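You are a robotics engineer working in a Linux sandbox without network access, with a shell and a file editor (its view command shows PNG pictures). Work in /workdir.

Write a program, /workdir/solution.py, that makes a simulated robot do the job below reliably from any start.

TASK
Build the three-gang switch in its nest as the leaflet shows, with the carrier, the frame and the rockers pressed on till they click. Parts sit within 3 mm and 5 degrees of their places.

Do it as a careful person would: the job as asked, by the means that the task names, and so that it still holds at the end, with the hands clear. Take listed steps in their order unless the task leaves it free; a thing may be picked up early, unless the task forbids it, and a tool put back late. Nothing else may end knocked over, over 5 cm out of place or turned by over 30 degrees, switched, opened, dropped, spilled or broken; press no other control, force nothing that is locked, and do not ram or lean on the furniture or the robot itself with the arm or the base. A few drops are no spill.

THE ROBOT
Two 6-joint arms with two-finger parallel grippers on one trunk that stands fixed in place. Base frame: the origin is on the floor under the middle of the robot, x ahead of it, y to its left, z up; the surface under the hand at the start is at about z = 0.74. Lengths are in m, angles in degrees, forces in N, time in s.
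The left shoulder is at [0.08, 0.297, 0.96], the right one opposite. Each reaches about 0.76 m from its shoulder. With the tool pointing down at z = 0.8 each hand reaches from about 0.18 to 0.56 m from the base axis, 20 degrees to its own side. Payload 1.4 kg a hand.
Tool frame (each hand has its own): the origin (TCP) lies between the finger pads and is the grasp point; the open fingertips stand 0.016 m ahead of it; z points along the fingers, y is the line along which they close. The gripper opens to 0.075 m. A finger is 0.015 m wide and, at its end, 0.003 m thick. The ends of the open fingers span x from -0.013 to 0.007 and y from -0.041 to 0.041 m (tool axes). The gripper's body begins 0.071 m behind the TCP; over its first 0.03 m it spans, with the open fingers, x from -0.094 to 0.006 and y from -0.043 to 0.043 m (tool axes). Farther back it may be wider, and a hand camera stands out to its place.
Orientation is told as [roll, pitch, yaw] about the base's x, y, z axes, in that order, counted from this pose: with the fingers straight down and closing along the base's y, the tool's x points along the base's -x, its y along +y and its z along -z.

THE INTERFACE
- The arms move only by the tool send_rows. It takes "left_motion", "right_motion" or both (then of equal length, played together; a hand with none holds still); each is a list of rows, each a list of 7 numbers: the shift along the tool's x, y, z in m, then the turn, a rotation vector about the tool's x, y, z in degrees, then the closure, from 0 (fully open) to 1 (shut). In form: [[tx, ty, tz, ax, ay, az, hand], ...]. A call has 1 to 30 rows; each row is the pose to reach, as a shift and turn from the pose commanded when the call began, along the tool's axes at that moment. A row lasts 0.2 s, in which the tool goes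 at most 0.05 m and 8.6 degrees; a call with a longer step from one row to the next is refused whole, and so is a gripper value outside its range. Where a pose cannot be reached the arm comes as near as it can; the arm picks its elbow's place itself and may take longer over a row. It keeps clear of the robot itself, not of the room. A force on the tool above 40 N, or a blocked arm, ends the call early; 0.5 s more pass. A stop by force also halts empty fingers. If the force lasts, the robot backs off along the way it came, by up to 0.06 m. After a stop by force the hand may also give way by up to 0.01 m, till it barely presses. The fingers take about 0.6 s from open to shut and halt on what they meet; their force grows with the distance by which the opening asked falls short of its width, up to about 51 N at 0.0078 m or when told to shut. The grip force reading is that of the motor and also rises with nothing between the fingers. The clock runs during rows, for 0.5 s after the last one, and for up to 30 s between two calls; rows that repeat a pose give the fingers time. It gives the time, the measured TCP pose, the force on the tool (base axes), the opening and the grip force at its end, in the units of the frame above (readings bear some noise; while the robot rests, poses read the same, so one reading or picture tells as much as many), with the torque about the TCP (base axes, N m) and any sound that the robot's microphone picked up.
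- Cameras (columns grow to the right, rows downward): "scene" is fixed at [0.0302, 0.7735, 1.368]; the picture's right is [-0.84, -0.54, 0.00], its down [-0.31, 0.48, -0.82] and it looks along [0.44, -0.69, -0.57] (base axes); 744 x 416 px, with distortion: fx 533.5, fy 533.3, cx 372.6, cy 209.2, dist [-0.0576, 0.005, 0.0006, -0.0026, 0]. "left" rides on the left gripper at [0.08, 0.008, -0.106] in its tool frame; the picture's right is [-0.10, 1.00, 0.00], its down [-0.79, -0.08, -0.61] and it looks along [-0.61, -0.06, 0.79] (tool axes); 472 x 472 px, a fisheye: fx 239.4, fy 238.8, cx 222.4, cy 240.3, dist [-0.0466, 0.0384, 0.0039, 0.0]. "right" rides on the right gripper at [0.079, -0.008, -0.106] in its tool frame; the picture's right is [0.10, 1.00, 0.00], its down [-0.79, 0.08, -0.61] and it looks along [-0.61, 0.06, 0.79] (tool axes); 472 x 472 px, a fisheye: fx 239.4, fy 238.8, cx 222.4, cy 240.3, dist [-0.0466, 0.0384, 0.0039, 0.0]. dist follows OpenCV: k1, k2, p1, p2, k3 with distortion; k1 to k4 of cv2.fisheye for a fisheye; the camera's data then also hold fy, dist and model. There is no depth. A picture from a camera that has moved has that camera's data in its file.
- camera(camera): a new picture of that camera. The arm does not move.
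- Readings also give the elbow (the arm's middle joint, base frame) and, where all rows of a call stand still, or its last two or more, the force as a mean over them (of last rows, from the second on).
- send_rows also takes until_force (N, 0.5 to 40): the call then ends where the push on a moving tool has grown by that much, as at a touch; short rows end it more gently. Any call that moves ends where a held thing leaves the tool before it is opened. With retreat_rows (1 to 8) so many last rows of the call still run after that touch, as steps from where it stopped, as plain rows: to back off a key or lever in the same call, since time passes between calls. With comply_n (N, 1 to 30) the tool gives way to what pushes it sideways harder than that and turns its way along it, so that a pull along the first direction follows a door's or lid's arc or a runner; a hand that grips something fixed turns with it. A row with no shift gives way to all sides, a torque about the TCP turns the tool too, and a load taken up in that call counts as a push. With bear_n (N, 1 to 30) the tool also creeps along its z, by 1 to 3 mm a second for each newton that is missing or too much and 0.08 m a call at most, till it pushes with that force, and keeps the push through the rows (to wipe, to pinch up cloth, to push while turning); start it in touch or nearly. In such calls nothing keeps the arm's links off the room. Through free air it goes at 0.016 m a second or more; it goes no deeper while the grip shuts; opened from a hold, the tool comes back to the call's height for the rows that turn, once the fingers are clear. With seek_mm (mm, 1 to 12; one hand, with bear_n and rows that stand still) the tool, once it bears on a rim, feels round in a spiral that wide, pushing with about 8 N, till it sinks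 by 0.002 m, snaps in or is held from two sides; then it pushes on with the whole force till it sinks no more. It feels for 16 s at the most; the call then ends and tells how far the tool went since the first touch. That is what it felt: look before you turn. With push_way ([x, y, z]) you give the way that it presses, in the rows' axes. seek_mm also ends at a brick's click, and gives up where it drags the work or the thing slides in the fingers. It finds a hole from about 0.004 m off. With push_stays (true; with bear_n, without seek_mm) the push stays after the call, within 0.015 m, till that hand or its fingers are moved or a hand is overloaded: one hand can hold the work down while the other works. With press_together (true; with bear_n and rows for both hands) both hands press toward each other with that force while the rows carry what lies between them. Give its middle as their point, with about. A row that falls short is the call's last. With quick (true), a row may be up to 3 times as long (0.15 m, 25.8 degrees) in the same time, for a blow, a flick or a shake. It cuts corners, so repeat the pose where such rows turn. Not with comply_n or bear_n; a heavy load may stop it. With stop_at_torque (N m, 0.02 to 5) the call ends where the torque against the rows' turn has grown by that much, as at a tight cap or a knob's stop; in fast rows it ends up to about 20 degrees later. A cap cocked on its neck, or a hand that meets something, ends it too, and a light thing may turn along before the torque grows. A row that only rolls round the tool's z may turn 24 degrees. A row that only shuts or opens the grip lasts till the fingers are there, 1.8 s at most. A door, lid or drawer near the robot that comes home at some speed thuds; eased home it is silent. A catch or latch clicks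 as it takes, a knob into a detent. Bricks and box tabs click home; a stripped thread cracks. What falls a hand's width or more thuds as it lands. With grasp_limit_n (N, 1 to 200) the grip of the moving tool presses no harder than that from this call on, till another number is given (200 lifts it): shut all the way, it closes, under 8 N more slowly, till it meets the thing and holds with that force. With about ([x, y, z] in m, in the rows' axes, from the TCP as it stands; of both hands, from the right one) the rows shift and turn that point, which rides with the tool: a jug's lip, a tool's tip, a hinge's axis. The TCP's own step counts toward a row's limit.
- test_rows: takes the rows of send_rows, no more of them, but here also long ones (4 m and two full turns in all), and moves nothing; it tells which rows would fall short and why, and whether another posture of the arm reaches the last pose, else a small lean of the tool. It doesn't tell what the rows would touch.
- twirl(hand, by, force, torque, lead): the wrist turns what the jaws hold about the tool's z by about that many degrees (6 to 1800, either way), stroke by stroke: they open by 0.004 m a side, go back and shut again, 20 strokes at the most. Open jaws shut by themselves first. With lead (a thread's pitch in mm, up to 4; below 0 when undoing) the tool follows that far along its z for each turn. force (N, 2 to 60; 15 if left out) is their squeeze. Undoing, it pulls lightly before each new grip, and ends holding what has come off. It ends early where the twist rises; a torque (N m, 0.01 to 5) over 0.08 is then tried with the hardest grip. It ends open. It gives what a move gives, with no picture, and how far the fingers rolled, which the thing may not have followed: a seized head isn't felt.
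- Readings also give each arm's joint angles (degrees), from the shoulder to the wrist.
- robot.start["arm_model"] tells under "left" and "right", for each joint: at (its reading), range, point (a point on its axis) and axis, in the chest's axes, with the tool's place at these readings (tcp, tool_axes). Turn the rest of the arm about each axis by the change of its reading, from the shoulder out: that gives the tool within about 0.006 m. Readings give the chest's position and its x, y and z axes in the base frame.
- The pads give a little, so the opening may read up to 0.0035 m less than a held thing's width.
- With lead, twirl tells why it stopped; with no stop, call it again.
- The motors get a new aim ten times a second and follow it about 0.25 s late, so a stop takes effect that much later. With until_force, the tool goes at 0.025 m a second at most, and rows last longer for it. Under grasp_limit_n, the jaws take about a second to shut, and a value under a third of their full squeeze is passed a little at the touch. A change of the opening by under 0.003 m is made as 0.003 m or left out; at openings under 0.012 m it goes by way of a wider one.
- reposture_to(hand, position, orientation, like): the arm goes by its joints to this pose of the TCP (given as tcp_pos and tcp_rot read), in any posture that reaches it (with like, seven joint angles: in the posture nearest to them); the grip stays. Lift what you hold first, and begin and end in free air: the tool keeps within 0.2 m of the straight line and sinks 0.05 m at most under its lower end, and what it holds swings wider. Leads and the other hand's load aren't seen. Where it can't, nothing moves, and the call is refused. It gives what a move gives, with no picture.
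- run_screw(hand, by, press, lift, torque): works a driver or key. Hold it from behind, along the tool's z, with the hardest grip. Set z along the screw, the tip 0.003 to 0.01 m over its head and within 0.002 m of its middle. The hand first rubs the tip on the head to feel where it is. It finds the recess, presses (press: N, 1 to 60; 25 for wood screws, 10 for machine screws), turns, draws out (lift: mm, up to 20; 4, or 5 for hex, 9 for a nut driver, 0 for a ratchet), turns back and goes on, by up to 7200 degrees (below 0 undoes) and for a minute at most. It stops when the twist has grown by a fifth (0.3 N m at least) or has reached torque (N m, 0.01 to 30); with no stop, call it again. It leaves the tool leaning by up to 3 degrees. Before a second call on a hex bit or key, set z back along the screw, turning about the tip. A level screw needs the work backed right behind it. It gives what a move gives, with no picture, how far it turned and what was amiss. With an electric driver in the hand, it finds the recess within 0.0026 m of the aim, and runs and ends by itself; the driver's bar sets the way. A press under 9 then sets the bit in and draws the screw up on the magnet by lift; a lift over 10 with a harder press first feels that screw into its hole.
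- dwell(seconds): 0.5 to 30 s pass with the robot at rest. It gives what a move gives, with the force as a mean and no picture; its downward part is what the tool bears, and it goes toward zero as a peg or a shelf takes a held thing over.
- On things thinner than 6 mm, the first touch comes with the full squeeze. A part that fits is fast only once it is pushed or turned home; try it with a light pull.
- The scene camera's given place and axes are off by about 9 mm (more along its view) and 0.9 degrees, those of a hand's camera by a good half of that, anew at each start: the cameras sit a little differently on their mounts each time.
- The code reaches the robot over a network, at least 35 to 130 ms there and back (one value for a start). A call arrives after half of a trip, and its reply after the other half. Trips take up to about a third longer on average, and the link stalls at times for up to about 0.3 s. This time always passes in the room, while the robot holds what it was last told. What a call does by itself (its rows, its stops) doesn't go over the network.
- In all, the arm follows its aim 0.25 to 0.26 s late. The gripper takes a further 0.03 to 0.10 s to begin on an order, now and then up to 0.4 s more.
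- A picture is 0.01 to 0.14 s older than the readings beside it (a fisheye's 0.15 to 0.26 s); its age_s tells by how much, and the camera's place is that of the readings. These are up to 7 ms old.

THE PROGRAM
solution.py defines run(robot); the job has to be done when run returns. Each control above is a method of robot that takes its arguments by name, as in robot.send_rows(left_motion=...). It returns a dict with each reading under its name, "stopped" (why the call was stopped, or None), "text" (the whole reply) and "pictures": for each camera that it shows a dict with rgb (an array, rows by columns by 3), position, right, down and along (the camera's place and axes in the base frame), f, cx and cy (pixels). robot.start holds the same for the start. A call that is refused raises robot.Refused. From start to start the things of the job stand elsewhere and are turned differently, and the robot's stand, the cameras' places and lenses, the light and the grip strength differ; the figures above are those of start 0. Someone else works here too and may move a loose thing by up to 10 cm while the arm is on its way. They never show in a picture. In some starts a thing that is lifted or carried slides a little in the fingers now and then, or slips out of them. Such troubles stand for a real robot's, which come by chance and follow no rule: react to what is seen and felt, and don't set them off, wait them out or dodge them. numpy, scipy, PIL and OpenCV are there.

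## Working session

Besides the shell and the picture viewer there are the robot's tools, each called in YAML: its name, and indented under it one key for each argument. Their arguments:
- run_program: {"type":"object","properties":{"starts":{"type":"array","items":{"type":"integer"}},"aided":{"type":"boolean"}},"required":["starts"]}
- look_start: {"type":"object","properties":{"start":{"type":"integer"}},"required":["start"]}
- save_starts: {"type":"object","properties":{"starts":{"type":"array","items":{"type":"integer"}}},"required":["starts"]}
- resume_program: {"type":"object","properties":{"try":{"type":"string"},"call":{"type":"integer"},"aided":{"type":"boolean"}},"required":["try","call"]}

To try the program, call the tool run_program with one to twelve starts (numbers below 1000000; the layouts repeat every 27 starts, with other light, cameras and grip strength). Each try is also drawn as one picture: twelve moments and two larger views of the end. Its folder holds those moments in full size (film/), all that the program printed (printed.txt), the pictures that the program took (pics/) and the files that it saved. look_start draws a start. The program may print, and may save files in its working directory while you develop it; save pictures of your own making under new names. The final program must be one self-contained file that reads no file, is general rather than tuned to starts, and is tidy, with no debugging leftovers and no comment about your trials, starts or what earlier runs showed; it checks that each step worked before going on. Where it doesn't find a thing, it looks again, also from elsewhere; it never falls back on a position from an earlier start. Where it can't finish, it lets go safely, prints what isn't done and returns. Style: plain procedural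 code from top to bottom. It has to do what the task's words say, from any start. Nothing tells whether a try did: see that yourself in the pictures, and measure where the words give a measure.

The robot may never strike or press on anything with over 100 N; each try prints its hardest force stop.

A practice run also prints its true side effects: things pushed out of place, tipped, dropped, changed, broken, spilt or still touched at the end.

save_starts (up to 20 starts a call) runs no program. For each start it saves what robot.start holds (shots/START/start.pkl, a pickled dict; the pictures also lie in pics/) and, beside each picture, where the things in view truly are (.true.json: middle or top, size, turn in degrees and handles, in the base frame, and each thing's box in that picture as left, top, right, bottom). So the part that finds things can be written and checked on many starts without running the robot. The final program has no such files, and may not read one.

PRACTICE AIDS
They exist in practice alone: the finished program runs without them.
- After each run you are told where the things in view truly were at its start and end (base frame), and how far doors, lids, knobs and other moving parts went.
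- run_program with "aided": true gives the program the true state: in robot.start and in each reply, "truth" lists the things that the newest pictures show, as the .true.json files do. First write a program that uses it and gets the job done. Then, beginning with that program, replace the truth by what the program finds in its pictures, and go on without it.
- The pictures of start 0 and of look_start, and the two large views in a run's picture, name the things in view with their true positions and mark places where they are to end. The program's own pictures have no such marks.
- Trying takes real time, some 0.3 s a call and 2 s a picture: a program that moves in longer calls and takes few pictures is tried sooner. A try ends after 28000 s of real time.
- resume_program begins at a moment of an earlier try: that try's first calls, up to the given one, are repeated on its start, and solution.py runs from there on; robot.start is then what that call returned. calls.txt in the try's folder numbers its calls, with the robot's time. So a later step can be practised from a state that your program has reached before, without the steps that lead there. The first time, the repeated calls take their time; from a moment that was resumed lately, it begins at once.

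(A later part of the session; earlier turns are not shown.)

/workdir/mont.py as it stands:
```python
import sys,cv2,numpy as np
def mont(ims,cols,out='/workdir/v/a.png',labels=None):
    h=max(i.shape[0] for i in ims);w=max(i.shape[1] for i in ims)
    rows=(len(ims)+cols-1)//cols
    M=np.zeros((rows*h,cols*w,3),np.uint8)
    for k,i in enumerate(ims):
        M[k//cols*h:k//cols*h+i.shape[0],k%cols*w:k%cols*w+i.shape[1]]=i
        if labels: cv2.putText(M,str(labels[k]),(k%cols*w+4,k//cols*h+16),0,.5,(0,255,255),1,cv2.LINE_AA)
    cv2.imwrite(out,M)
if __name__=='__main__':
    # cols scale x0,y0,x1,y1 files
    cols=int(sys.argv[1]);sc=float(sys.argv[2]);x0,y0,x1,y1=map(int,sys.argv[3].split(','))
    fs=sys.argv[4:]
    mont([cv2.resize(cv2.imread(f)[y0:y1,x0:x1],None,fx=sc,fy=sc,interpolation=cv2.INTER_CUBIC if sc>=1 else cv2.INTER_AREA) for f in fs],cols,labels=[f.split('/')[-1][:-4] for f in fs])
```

run_program:
  starts: [616,617,618,619,620,621,622,623]

```text
start 616: the program ran to its end; ended at 1659 s after 658 calls; force stops 0; side effects: none; picture: runs/074_start616/film.png
truly, at the start (base frame, m): common bar middle [0.302, 0.19, 0.749], turned 47.0 degrees; neon lamp block middle [0.479, 0.13, 0.749], turned -27.0 degrees; screw terminal middle [0.515, 0.216, 0.749], turned 12.0 degrees; seesaw contact middle [0.329, 0.096, 0.749], turned -99.0 degrees; plunger toggle middle [0.452, 0.078, 0.753], turned -152.0 degrees; screw terminal middle [0.567, 0.335, 0.749], turned -59.0 degrees; seesaw contact middle [0.469, 0.338, 0.749], turned 90.0 degrees; plunger toggle middle [0.519, 0.169, 0.753], turned -134.0 degrees; screw terminal middle [0.683, -0.02, 0.749], turned 124.0 degrees; seesaw contact middle [0.657, 0.258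, 0.749], turned -151.0 degrees; plunger toggle middle [0.416, -0.206, 0.753], turned -153.0 degrees; toggle carrier middle [0.534, 0.272, 0.749], turned -2.0 degrees; gold frame middle [0.343, -0.011, 0.744], turned 128.0 degrees; white rocker middle [0.679, -0.218, 0.746], turned -94.0 degrees; white rocker middle [0.621, -0.027, 0.746], turned 111.0 degrees; white rocker middle [0.504, -0.094, 0.746], turned 21.0 degrees
truly, at the end (base frame, m): plunger toggle middle [0.518, 0.029, 0.773], turned -90.0 degrees; toggle carrier middle [0.518, 0.03, 0.769], turned -90.0 degrees; gold frame middle [0.518, 0.03, 0.779], turned 90.0 degrees; white rocker middle [0.518, 0.0, 0.786], turned -90.0 degrees; white rocker middle [0.518, 0.06, 0.786], turned -90.0 degrees; white rocker middle [0.518, 0.03, 0.786], turned 90.0 degrees; frame rest middle [0.508, -0.32, 0.747], turned -90.0 degrees
The switch is built.

start 617: the program ran to its end; ended at 1807 s after 698 calls; force stops 0; side effects: none; picture: runs/074_start617/film.png
truly, at the start (base frame, m): common bar middle [0.436, 0.296, 0.749], turned 30.0 degrees; neon lamp block middle [0.537, 0.203, 0.749], turned 29.0 degrees; screw terminal middle [0.627, 0.057, 0.749], turned 27.0 degrees; seesaw contact middle [0.69, 0.075, 0.749], turned -121.0 degrees; plunger toggle middle [0.394, -0.3, 0.753], turned -31.0 degrees; screw terminal middle [0.593, 0.193, 0.749], turned 95.0 degrees; seesaw contact middle [0.496, 0.174, 0.749], turned 37.0 degrees; plunger toggle middle [0.689, -0.142, 0.753], turned -107.0 degrees; screw terminal middle [0.363, 0.325, 0.749], turned 27.0 degrees; seesaw contact middle [0.288, 0.103, 0.749], turned -137.0 degrees; plunger toggle middle [0.6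, 0.149, 0.753], turned -49.0 degrees; toggle carrier middle [0.616, 0.369, 0.749], turned -164.0 degrees; gold frame middle [0.476, -0.439, 0.744], turned 147.0 degrees; white rocker middle [0.784, -0.242, 0.746], turned -75.0 degrees; white rocker middle [0.417, 0.069, 0.746], turned 72.0 degrees; white rocker middle [0.402, -0.068, 0.746], turned 94.0 degrees
truly, at the end (base frame, m): toggle carrier middle [0.518, 0.03, 0.769], turned 90.0 degrees; gold frame middle [0.518, 0.03, 0.779], turned -90.0 degrees; white rocker middle [0.518, 0.06, 0.786], turned -90.0 degrees; white rocker middle [0.518, 0.0, 0.786], turned 92.0 degrees; white rocker middle [0.518, 0.03, 0.786], turned 91.0 degrees; frame rest middle [0.508, -0.32, 0.747], turned -90.0 degrees
The switch is built.

start 618: the program ran to its end; ended at 1867 s after 749 calls; force stops 1, the hardest at 40 N; side effects: none; picture: runs/074_start618/film.png
truly, at the start (base frame, m): common bar middle [0.392, 0.191, 0.749], turned -106.0 degrees; neon lamp block middle [0.745, 0.243, 0.749], turned 0.0 degrees; screw terminal middle [0.42, 0.082, 0.749], turned -38.0 degrees; seesaw contact middle [0.37, -0.109, 0.749], turned -121.0 degrees; plunger toggle middle [0.451, -0.133, 0.753], turned 27.0 degrees; screw terminal middle [0.601, 0.407, 0.749], turned 95.0 degrees; seesaw contact middle [0.623, 0.081, 0.749], turned 106.0 degrees; plunger toggle middle [0.345, -0.046, 0.753], turned -51.0 degrees; screw terminal middle [0.519, 0.155, 0.749], turned -75.0 degrees; seesaw contact middle [0.568, 0.145, 0.749], turned -105.0 degrees; plunger toggle middle [0.391, -0.005, 0.753], turned 14.0 degrees; toggle carrier middle [0.604, 0.298, 0.749], turned -173.0 degrees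; gold frame middle [0.45, -0.204, 0.744], turned 0.0 degrees; white rocker middle [0.623, 0.004, 0.746], turned 108.0 degrees; white rocker middle [0.622, -0.35, 0.746], turned 95.0 degrees; white rocker middle [0.484, -0.084, 0.746], turned 78.0 degrees
truly, at the end (base frame, m): toggle carrier middle [0.518, 0.03, 0.769], turned 90.0 degrees; gold frame middle [0.518, 0.03, 0.779], turned 90.0 degrees; white rocker middle [0.518, 0.06, 0.786], turned 90.0 degrees; white rocker middle [0.518, 0.0, 0.786], turned 92.0 degrees; white rocker middle [0.518, 0.03, 0.786], turned 91.0 degrees; frame rest middle [0.508, -0.32, 0.747], turned -90.0 degrees
The switch is built.

start 619: the program ran to its end; ended at 2312 s after 906 calls; force stops 0; side effects: none; picture: runs/074_start619/film.png
truly, at the start (base frame, m): common bar middle [0.306, 0.283, 0.749], turned -169.0 degrees; neon lamp block middle [0.621, 0.183, 0.749], turned 157.0 degrees; screw terminal middle [0.628, 0.11, 0.749], turned -18.0 degrees; seesaw contact middle [0.585, 0.189, 0.749], turned 119.0 degrees; plunger toggle middle [0.547, -0.089, 0.753], turned 135.0 degrees; screw terminal middle [0.672, 0.172, 0.749], turned -61.0 degrees; seesaw contact middle [0.542, 0.157, 0.749], turned 135.0 degrees; plunger toggle middle [0.32, -0.157, 0.753], turned -8.0 degrees; screw terminal middle [0.47, 0.186, 0.749], turned 59.0 degrees; seesaw contact middle [0.624, 0.302, 0.749], turned -112.0 degrees; plunger toggle middle [0.278, -0.001, 0.753], turned -142.0 degrees; toggle carrier middle [0.533, 0.382, 0.749], turned -119.0 degrees; gold frame middle [0.78, -0.281, 0.744], turned 163.0 degrees; white rocker middle [0.367, -0.013, 0.746], turned -101.0 degrees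; white rocker middle [0.493, -0.147, 0.746], turned 125.0 degrees; white rocker middle [0.401, 0.085, 0.746], turned 147.0 degrees
truly, at the end (base frame, m): toggle carrier middle [0.518, 0.03, 0.769], turned 90.0 degrees; gold frame middle [0.518, 0.03, 0.779], turned -90.0 degrees; white rocker middle [0.518, 0.0, 0.786], turned -91.0 degrees; white rocker middle [0.517, 0.06, 0.786], turned 91.0 degrees; white rocker middle [0.518, 0.03, 0.786], turned 91.0 degrees; frame rest middle [0.508, -0.32, 0.747], turned -90.0 degrees
The switch is built.

start 620: the program ran to its end; ended at 1679 s after 659 calls; force stops 0; side effects: none; picture: runs/074_start620/film.png
truly, at the start (base frame, m): common bar middle [0.695, 0.224, 0.749], turned -48.0 degrees; neon lamp block middle [0.619, -0.1, 0.749], turned 179.0 degrees; screw terminal middle [0.333, -0.151, 0.749], turned -154.0 degrees; seesaw contact middle [0.591, -0.036, 0.749], turned 75.0 degrees; plunger toggle middle [0.548, -0.239, 0.753], turned -35.0 degrees; screw terminal middle [0.565, 0.131, 0.749], turned 157.0 degrees; seesaw contact middle [0.426, 0.051, 0.749], turned 158.0 degrees; plunger toggle middle [0.675, -0.01, 0.753], turned -151.0 degrees; screw terminal middle [0.485, 0.273, 0.749], turned -19.0 degrees; seesaw contact middle [0.666, 0.124, 0.749], turned -163.0 degrees; plunger toggle middle [0.47, -0.331, 0.753], turned 111.0 degrees; toggle carrier middle [0.399, 0.225, 0.749], turned -3.0 degrees; gold frame middle [0.297, -0.336, 0.744], turned 40.0 degrees; white rocker middle [0.424, -0.095, 0.746], turned 137.0 degrees; white rocker middle [0.509, 0.059, 0.746], turned -70.0 degrees; white rocker middle [0.352, -0.05, 0.746], turned 101.0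 degrees
truly, at the end (base frame, m): plunger toggle middle [0.517, -0.1, 0.773], turned -90.0 degrees; plunger toggle middle [0.517, -0.04, 0.773], turned -90.0 degrees; plunger toggle middle [0.518, -0.07, 0.773], turned -90.0 degrees; toggle carrier middle [0.518, -0.07, 0.769], turned -90.0 degrees; gold frame middle [0.518, -0.07, 0.779], turned 90.0 degrees; white rocker middle [0.518, -0.1, 0.786], turned -90.0 degrees; white rocker middle [0.518, -0.04, 0.786], turned -90.0 degrees; white rocker middle [0.518, -0.07, 0.786], turned 90.0 degrees; frame rest middle [0.508, -0.42, 0.747], turned -90.0 degrees; toggle holder middle [0.618, -0.27, 0.751], turned -90.0 degrees
The switch is built.

start 621: the program ran to its end; ended at 1894 s after 715 calls; force stops 0; side effects: none; picture: runs/074_start621/film.png
truly, at the start (base frame, m): common bar middle [0.653, 0.076, 0.749], turned 15.0 degrees; neon lamp block middle [0.644, 0.028, 0.749], turned 40.0 degrees; screw terminal middle [0.6, 0.144, 0.749], turned -125.0 degrees; seesaw contact middle [0.326, 0.359, 0.749], turned -108.0 degrees; plunger toggle middle [0.542, -0.225, 0.753], turned -173.0 degrees; screw terminal middle [0.53, 0.501, 0.749], turned -2.0 degrees; seesaw contact middle [0.453, 0.32, 0.749], turned 1.0 degrees; plunger toggle middle [0.378, -0.369, 0.753], turned 17.0 degrees; screw terminal middle [0.635, 0.348, 0.749], turned -46.0 degrees; seesaw contact middle [0.545, 0.161, 0.749], turned 6.0 degrees; plunger toggle middle [0.685, -0.1, 0.753], turned 121.0 degrees; toggle carrier middle [0.367, 0.029, 0.749], turned -115.0 degrees; gold frame middle [0.41, -0.134, 0.744], turned 74.0 degrees; white rocker middle [0.677, -0.05, 0.746], turned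 -100.0 degrees; white rocker middle [0.612, -0.038, 0.746], turned -159.0 degrees; white rocker middle [0.36, -0.086, 0.746], turned 22.0 degrees
truly, at the end (base frame, m): toggle carrier middle [0.518, 0.03, 0.769], turned -90.0 degrees; gold frame middle [0.518, 0.03, 0.779], turned 90.0 degrees; white rocker middle [0.518, 0.06, 0.786], turned -90.0 degrees; white rocker middle [0.518, 0.0, 0.786], turned -92.0 degrees; white rocker middle [0.518, 0.03, 0.786], turned -90.0 degrees; frame rest middle [0.508, -0.32, 0.747], turned -90.0 degrees
The switch is built.

start 622: the program ran to its end; ended at 1495 s after 611 calls; force stops 0; side effects: none; picture: runs/074_start622/film.png
truly, at the start (base frame, m): common bar middle [0.467, 0.367, 0.749], turned 105.0 degrees; neon lamp block middle [0.567, 0.134, 0.749], turned -114.0 degrees; screw terminal middle [0.495, -0.117, 0.749], turned 171.0 degrees; seesaw contact middle [0.635, 0.442, 0.749], turned 152.0 degrees; plunger toggle middle [0.362, -0.048, 0.753], turned 148.0 degrees; screw terminal middle [0.656, 0.192, 0.749], turned 142.0 degrees; seesaw contact middle [0.309, 0.12, 0.749], turned 17.0 degrees; plunger toggle middle [0.32, -0.101, 0.753], turned 64.0 degrees; screw terminal middle [0.528, 0.143, 0.749], turned 180.0 degrees; seesaw contact middle [0.419, -0.019, 0.749], turned -109.0 degrees; plunger toggle middle [0.531, -0.085, 0.753], turned -92.0 degrees; toggle carrier middle [0.282, 0.246, 0.749], turned 59.0 degrees; gold frame middle [0.325, -0.363, 0.744], turned 37.0 degrees; white rocker middle [0.285, 0.01, 0.746], turned 129.0 degrees; white rocker middle [0.447, 0.13, 0.746], turned 39.0 degrees; white rocker middle [0.512, -0.186, 0.746],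 turned -90.0 degrees
truly, at the end (base frame, m): toggle carrier middle [0.518, 0.03, 0.769], turned -90.0 degrees; gold frame middle [0.518, 0.03, 0.779], turned 90.0 degrees; white rocker middle [0.518, 0.03, 0.786], turned 90.0 degrees; white rocker middle [0.517, 0.0, 0.786], turned 90.0 degrees; white rocker middle [0.518, 0.06, 0.786], turned -90.0 degrees; frame rest middle [0.508, -0.32, 0.747], turned -90.0 degrees
The switch is built.

start 623: the program ran to its end; ended at 1936 s after 767 calls; force stops 0; side effects: none; picture: runs/074_start623/film.png
truly, at the start (base frame, m): common bar middle [0.553, 0.157, 0.749], turned 162.0 degrees; neon lamp block middle [0.632, 0.235, 0.749], turned -19.0 degrees; screw terminal middle [0.539, -0.143, 0.749], turned -109.0 degrees; seesaw contact middle [0.691, -0.13, 0.749], turned 8.0 degrees; plunger toggle middle [0.616, 0.081, 0.753], turned 13.0 degrees; screw terminal middle [0.635, -0.045, 0.749], turned -168.0 degrees; seesaw contact middle [0.471, 0.194, 0.749], turned -98.0 degrees; plunger toggle middle [0.345, -0.078, 0.753], turned 72.0 degrees; screw terminal middle [0.581, -0.017, 0.749], turned -54.0 degrees; seesaw contact middle [0.384, 0.107, 0.749], turned 65.0 degrees; plunger toggle middle [0.633, 0.148, 0.753], turned 171.0 degrees; toggle carrier middle [0.552, 0.412, 0.749], turned -38.0 degrees; gold frame middle [0.367, -0.237, 0.744], turned -68.0 degrees; white rocker middle [0.634, -0.317, 0.746], turned 27.0 degrees; white rocker middle [0.384, 0.055, 0.746], turned -161.0 degrees; white rocker middle [0.436, -0.121, 0.746], turned -179.0 degrees
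truly, at the end (base frame, m): toggle carrier middle [0.518, 0.03, 0.769], turned -90.0 degrees; gold frame middle [0.518, 0.03, 0.779], turned 90.0 degrees; white rocker middle [0.517, 0.06, 0.786], turned 90.0 degrees; white rocker middle [0.518, 0.03, 0.786], turned 91.0 degrees; white rocker middle [0.518, 0.0, 0.786], turned -90.0 degrees; frame rest middle [0.508, -0.32, 0.747], turned -90.0 degrees
The switch is built.
```

```bash
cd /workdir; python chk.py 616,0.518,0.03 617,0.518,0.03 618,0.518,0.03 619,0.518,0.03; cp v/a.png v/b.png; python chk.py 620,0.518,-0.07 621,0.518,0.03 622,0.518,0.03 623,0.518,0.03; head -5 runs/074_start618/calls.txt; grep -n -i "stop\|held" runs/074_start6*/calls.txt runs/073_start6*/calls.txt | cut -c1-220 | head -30
```

```text
616 21 9 14 [105, 139, 191, 218, 244, 309, 333, 363, 389, 416, 431, 455, 480, 509, 544, 561, 619, 634, 669, 687, 715]
617 21 9 14 [105, 137, 198, 225, 252, 295, 326, 354, 382, 414, 429, 458, 533, 560, 601, 617, 678, 704, 719, 743, 758]
618 24 10 16 [105, 138, 171, 199, 231, 259, 285, 313, 328, 360, 390, 407, 433, 461, 470, 533, 600, 615, 655, 670, 697, 714, 794, 809]
619 32 19 24 [105, 136, 173, 207, 217, 225, 230, 265, 302, 328, 357, 390, 403, 439, 449, 489, 575, 602, 627, 653, 669, 694, 720, 752, 807, 824, 858, 872, 905, 920, 955, 971]
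620 22 10 14 [105, 170, 231, 262, 287, 315, 345, 372, 404, 432, 450, 485, 512, 540, 568, 584, 617, 632, 658, 673, 701, 716]
621 22 9 14 [105, 172, 201, 230, 263, 294, 323, 350, 407, 441, 457, 484, 513, 538, 582, 597, 656, 671, 707, 719, 757, 774]
622 22 9 14 [105, 139, 170, 195, 223, 270, 297, 328, 364, 392, 408, 436, 462, 491, 521, 539, 567, 582, 611, 625, 653, 668]
623 25 12 17 [105, 136, 158, 187, 221, 250, 278, 287, 377, 413, 443, 475, 503, 518, 574, 608, 642, 671, 689, 721, 738, 765, 779, 814, 827]
1 2.4 s send_rows
2 6.8 s send_rows
3 9.3 s send_rows
4 10.3 s send_rows
5 10.3 s camera
```

View /workdir/v/b.png

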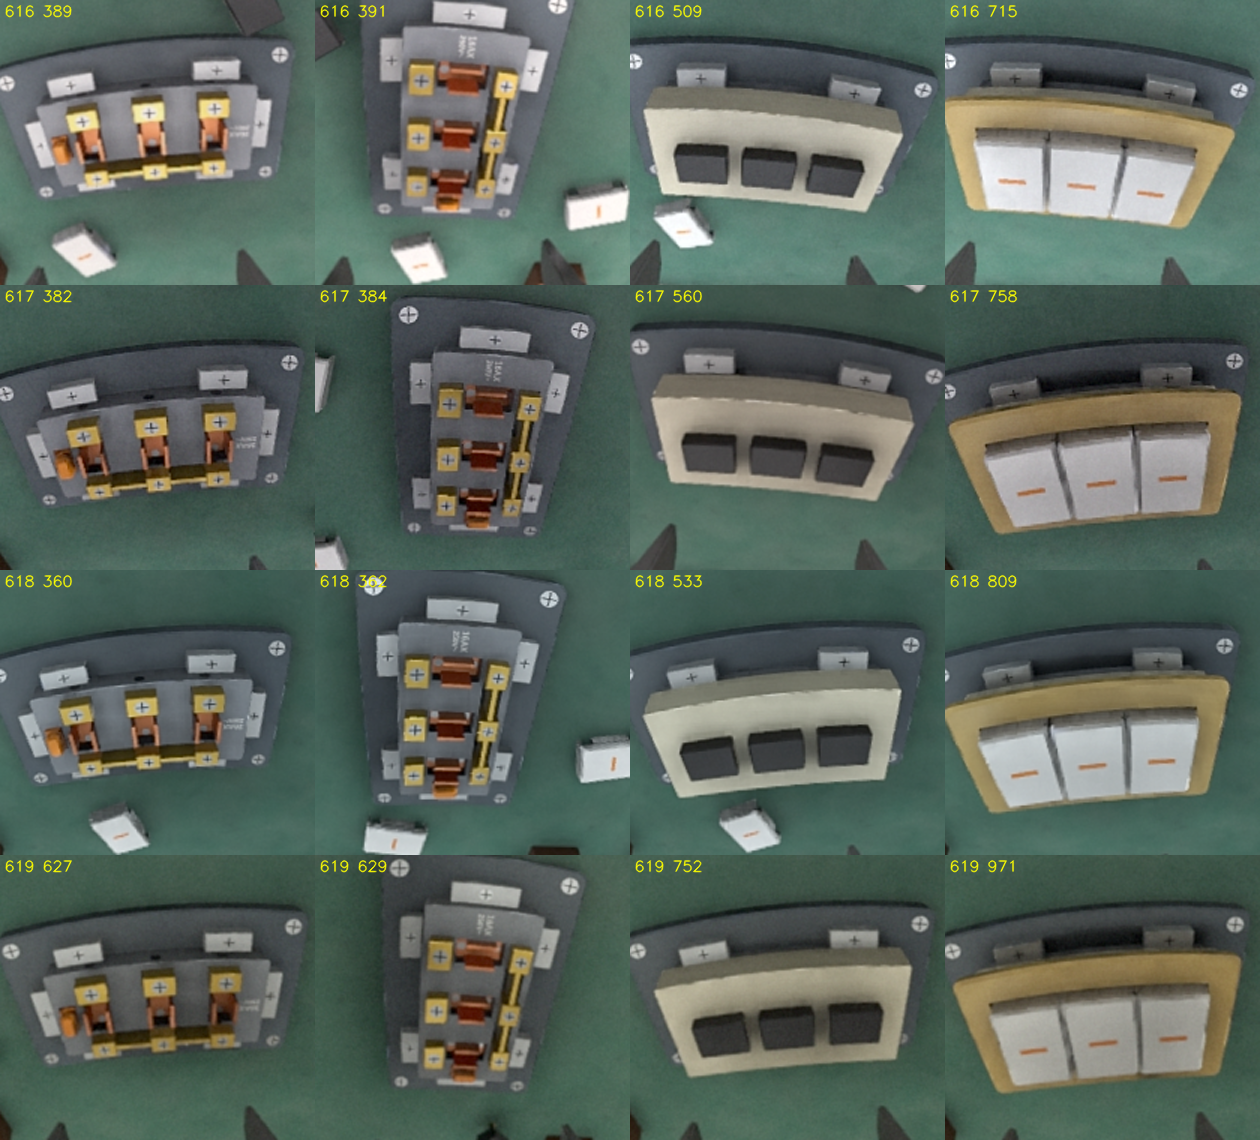

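View /workdir/v/a.png

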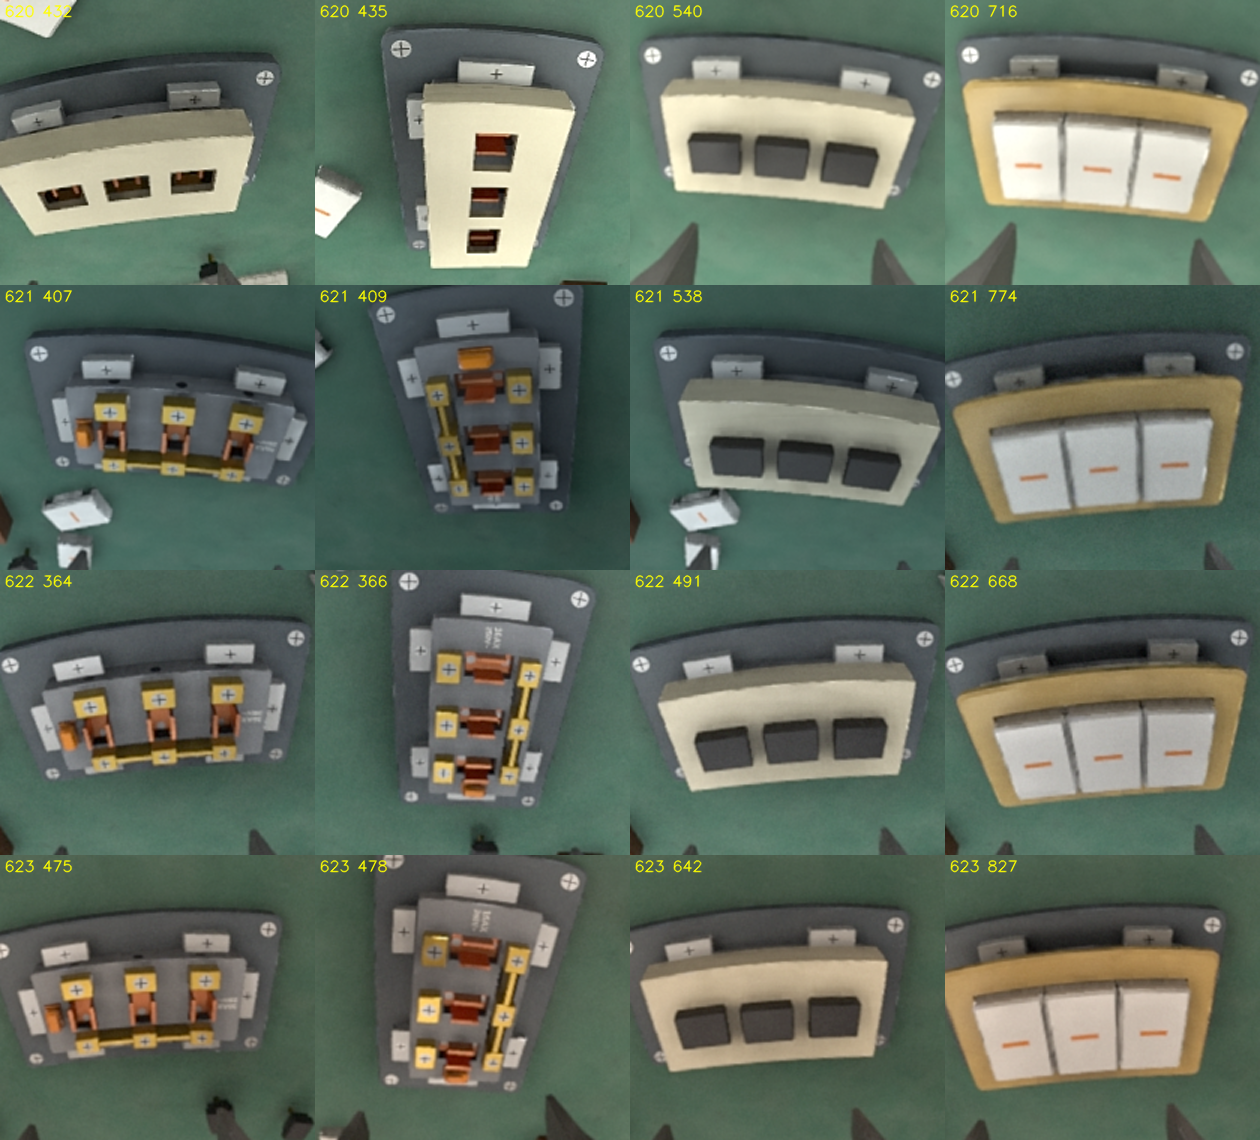

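```bash
cd /workdir; ALL=1 python chk.py 619,0.518,0.03; cp v/a.png v/b.png; ALL=1 python chk.py 620,0.518,-0.07 623,0.518,0.03
```

```text
619 32 19 24 [105, 136, 173, 207, 217, 225, 230, 265, 302, 328, 357, 390, 403, 439, 449, 489, 575, 602, 627, 653, 669, 694, 720, 752, 807, 824, 858, 872, 905, 920, 955, 971]
620 22 10 14 [105, 170, 231, 262, 287, 315, 345, 372, 404, 432, 450, 485, 512, 540, 568, 584, 617, 632, 658, 673, 701, 716]
623 25 12 17 [105, 136, 158, 187, 221, 250, 278, 287, 377, 413, 443, 475, 503, 518, 574, 608, 642, 671, 689, 721, 738, 765, 779, 814, 827]
```

View /workdir/v/b.png

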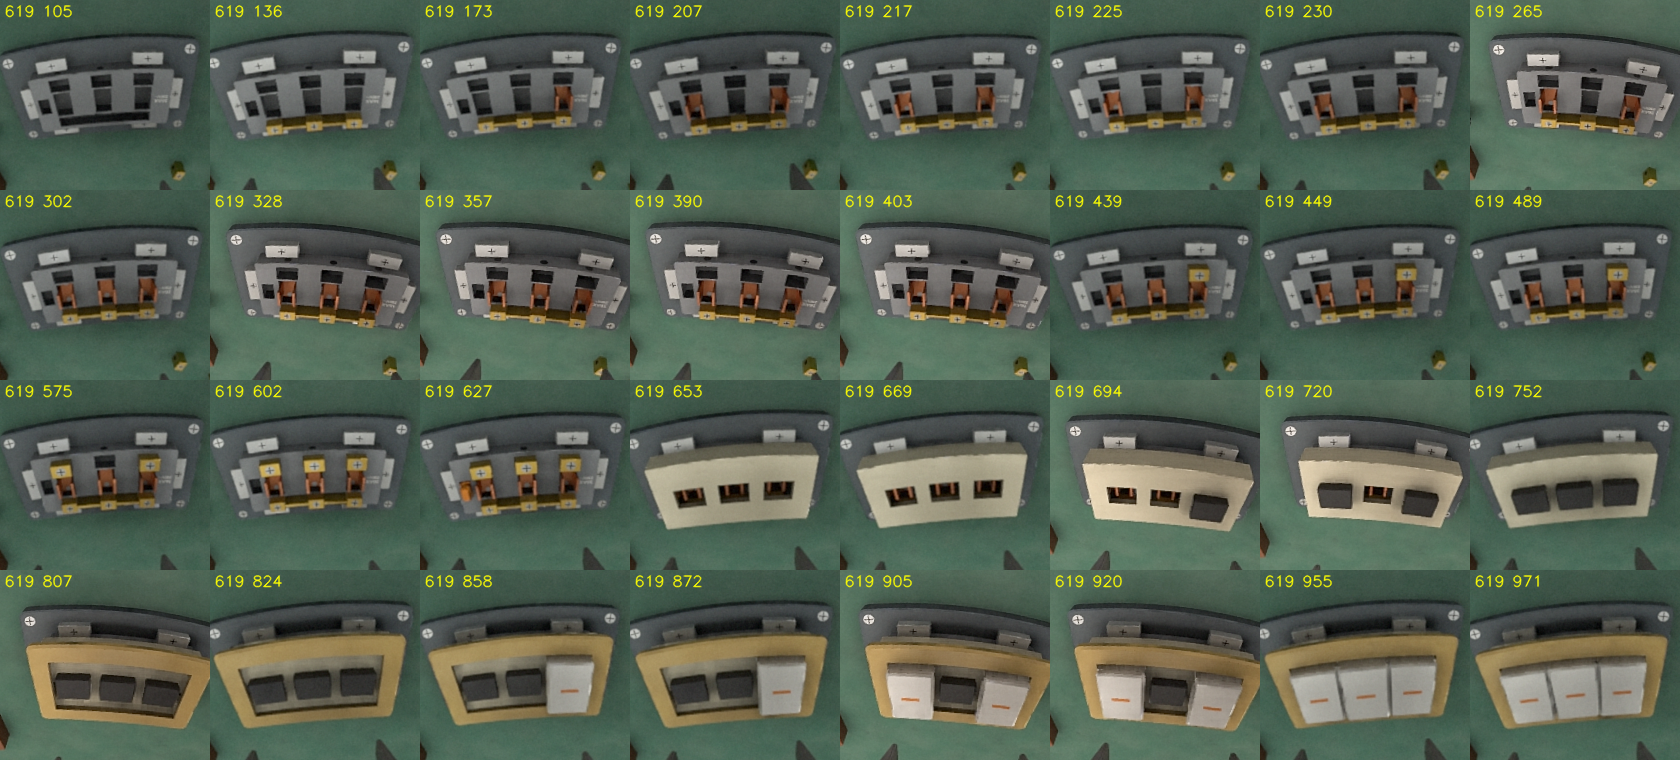

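View /workdir/v/a.png

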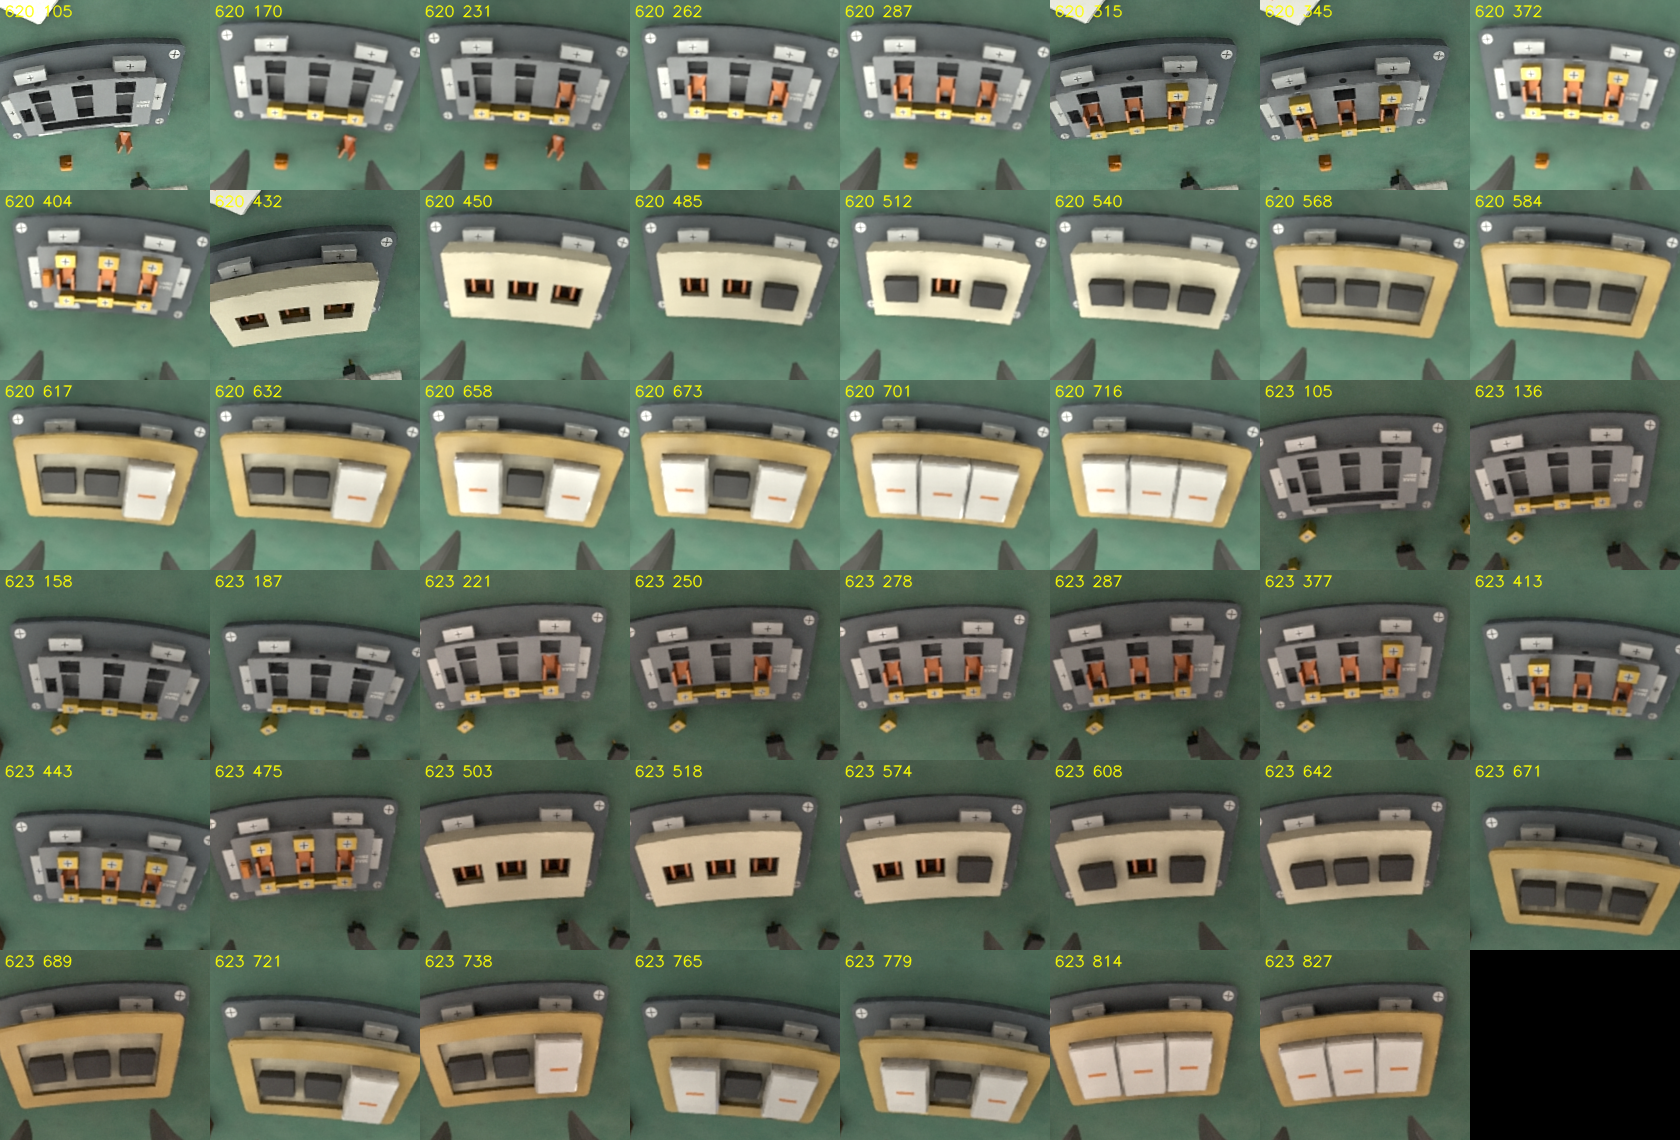

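```bash
cd /workdir; cat rng.py; python rng.py 200 619,300,450
```

```text
import sys,glob,cv2,numpy as np
from mont import mont
ims=[];labels=[];num=lambda f:int(f.split('/')[-1].split('_')[0])
for spec in sys.argv[2:]:
    run,a,b=spec.split(',');d=sorted(glob.glob(f'runs/{run}' if '_' in run else f'runs/*start{run}'))[-1]
    for f in sorted(glob.glob(d+'/pics/*_[lr]*.png'),key=num):
        if int(a)<=num(f)<=int(b):
            im=cv2.imread(f)[30:330,70:370];ims.append(cv2.resize((255*(im/255.)**.8).astype(np.uint8),(int(sys.argv[1]),)*2,interpolation=cv2.INTER_AREA));labels.append(f'{run[-3:]} {f.split("/")[-1][:-4]}')
mont(ims,1500//int(sys.argv[1]),labels=labels)
```

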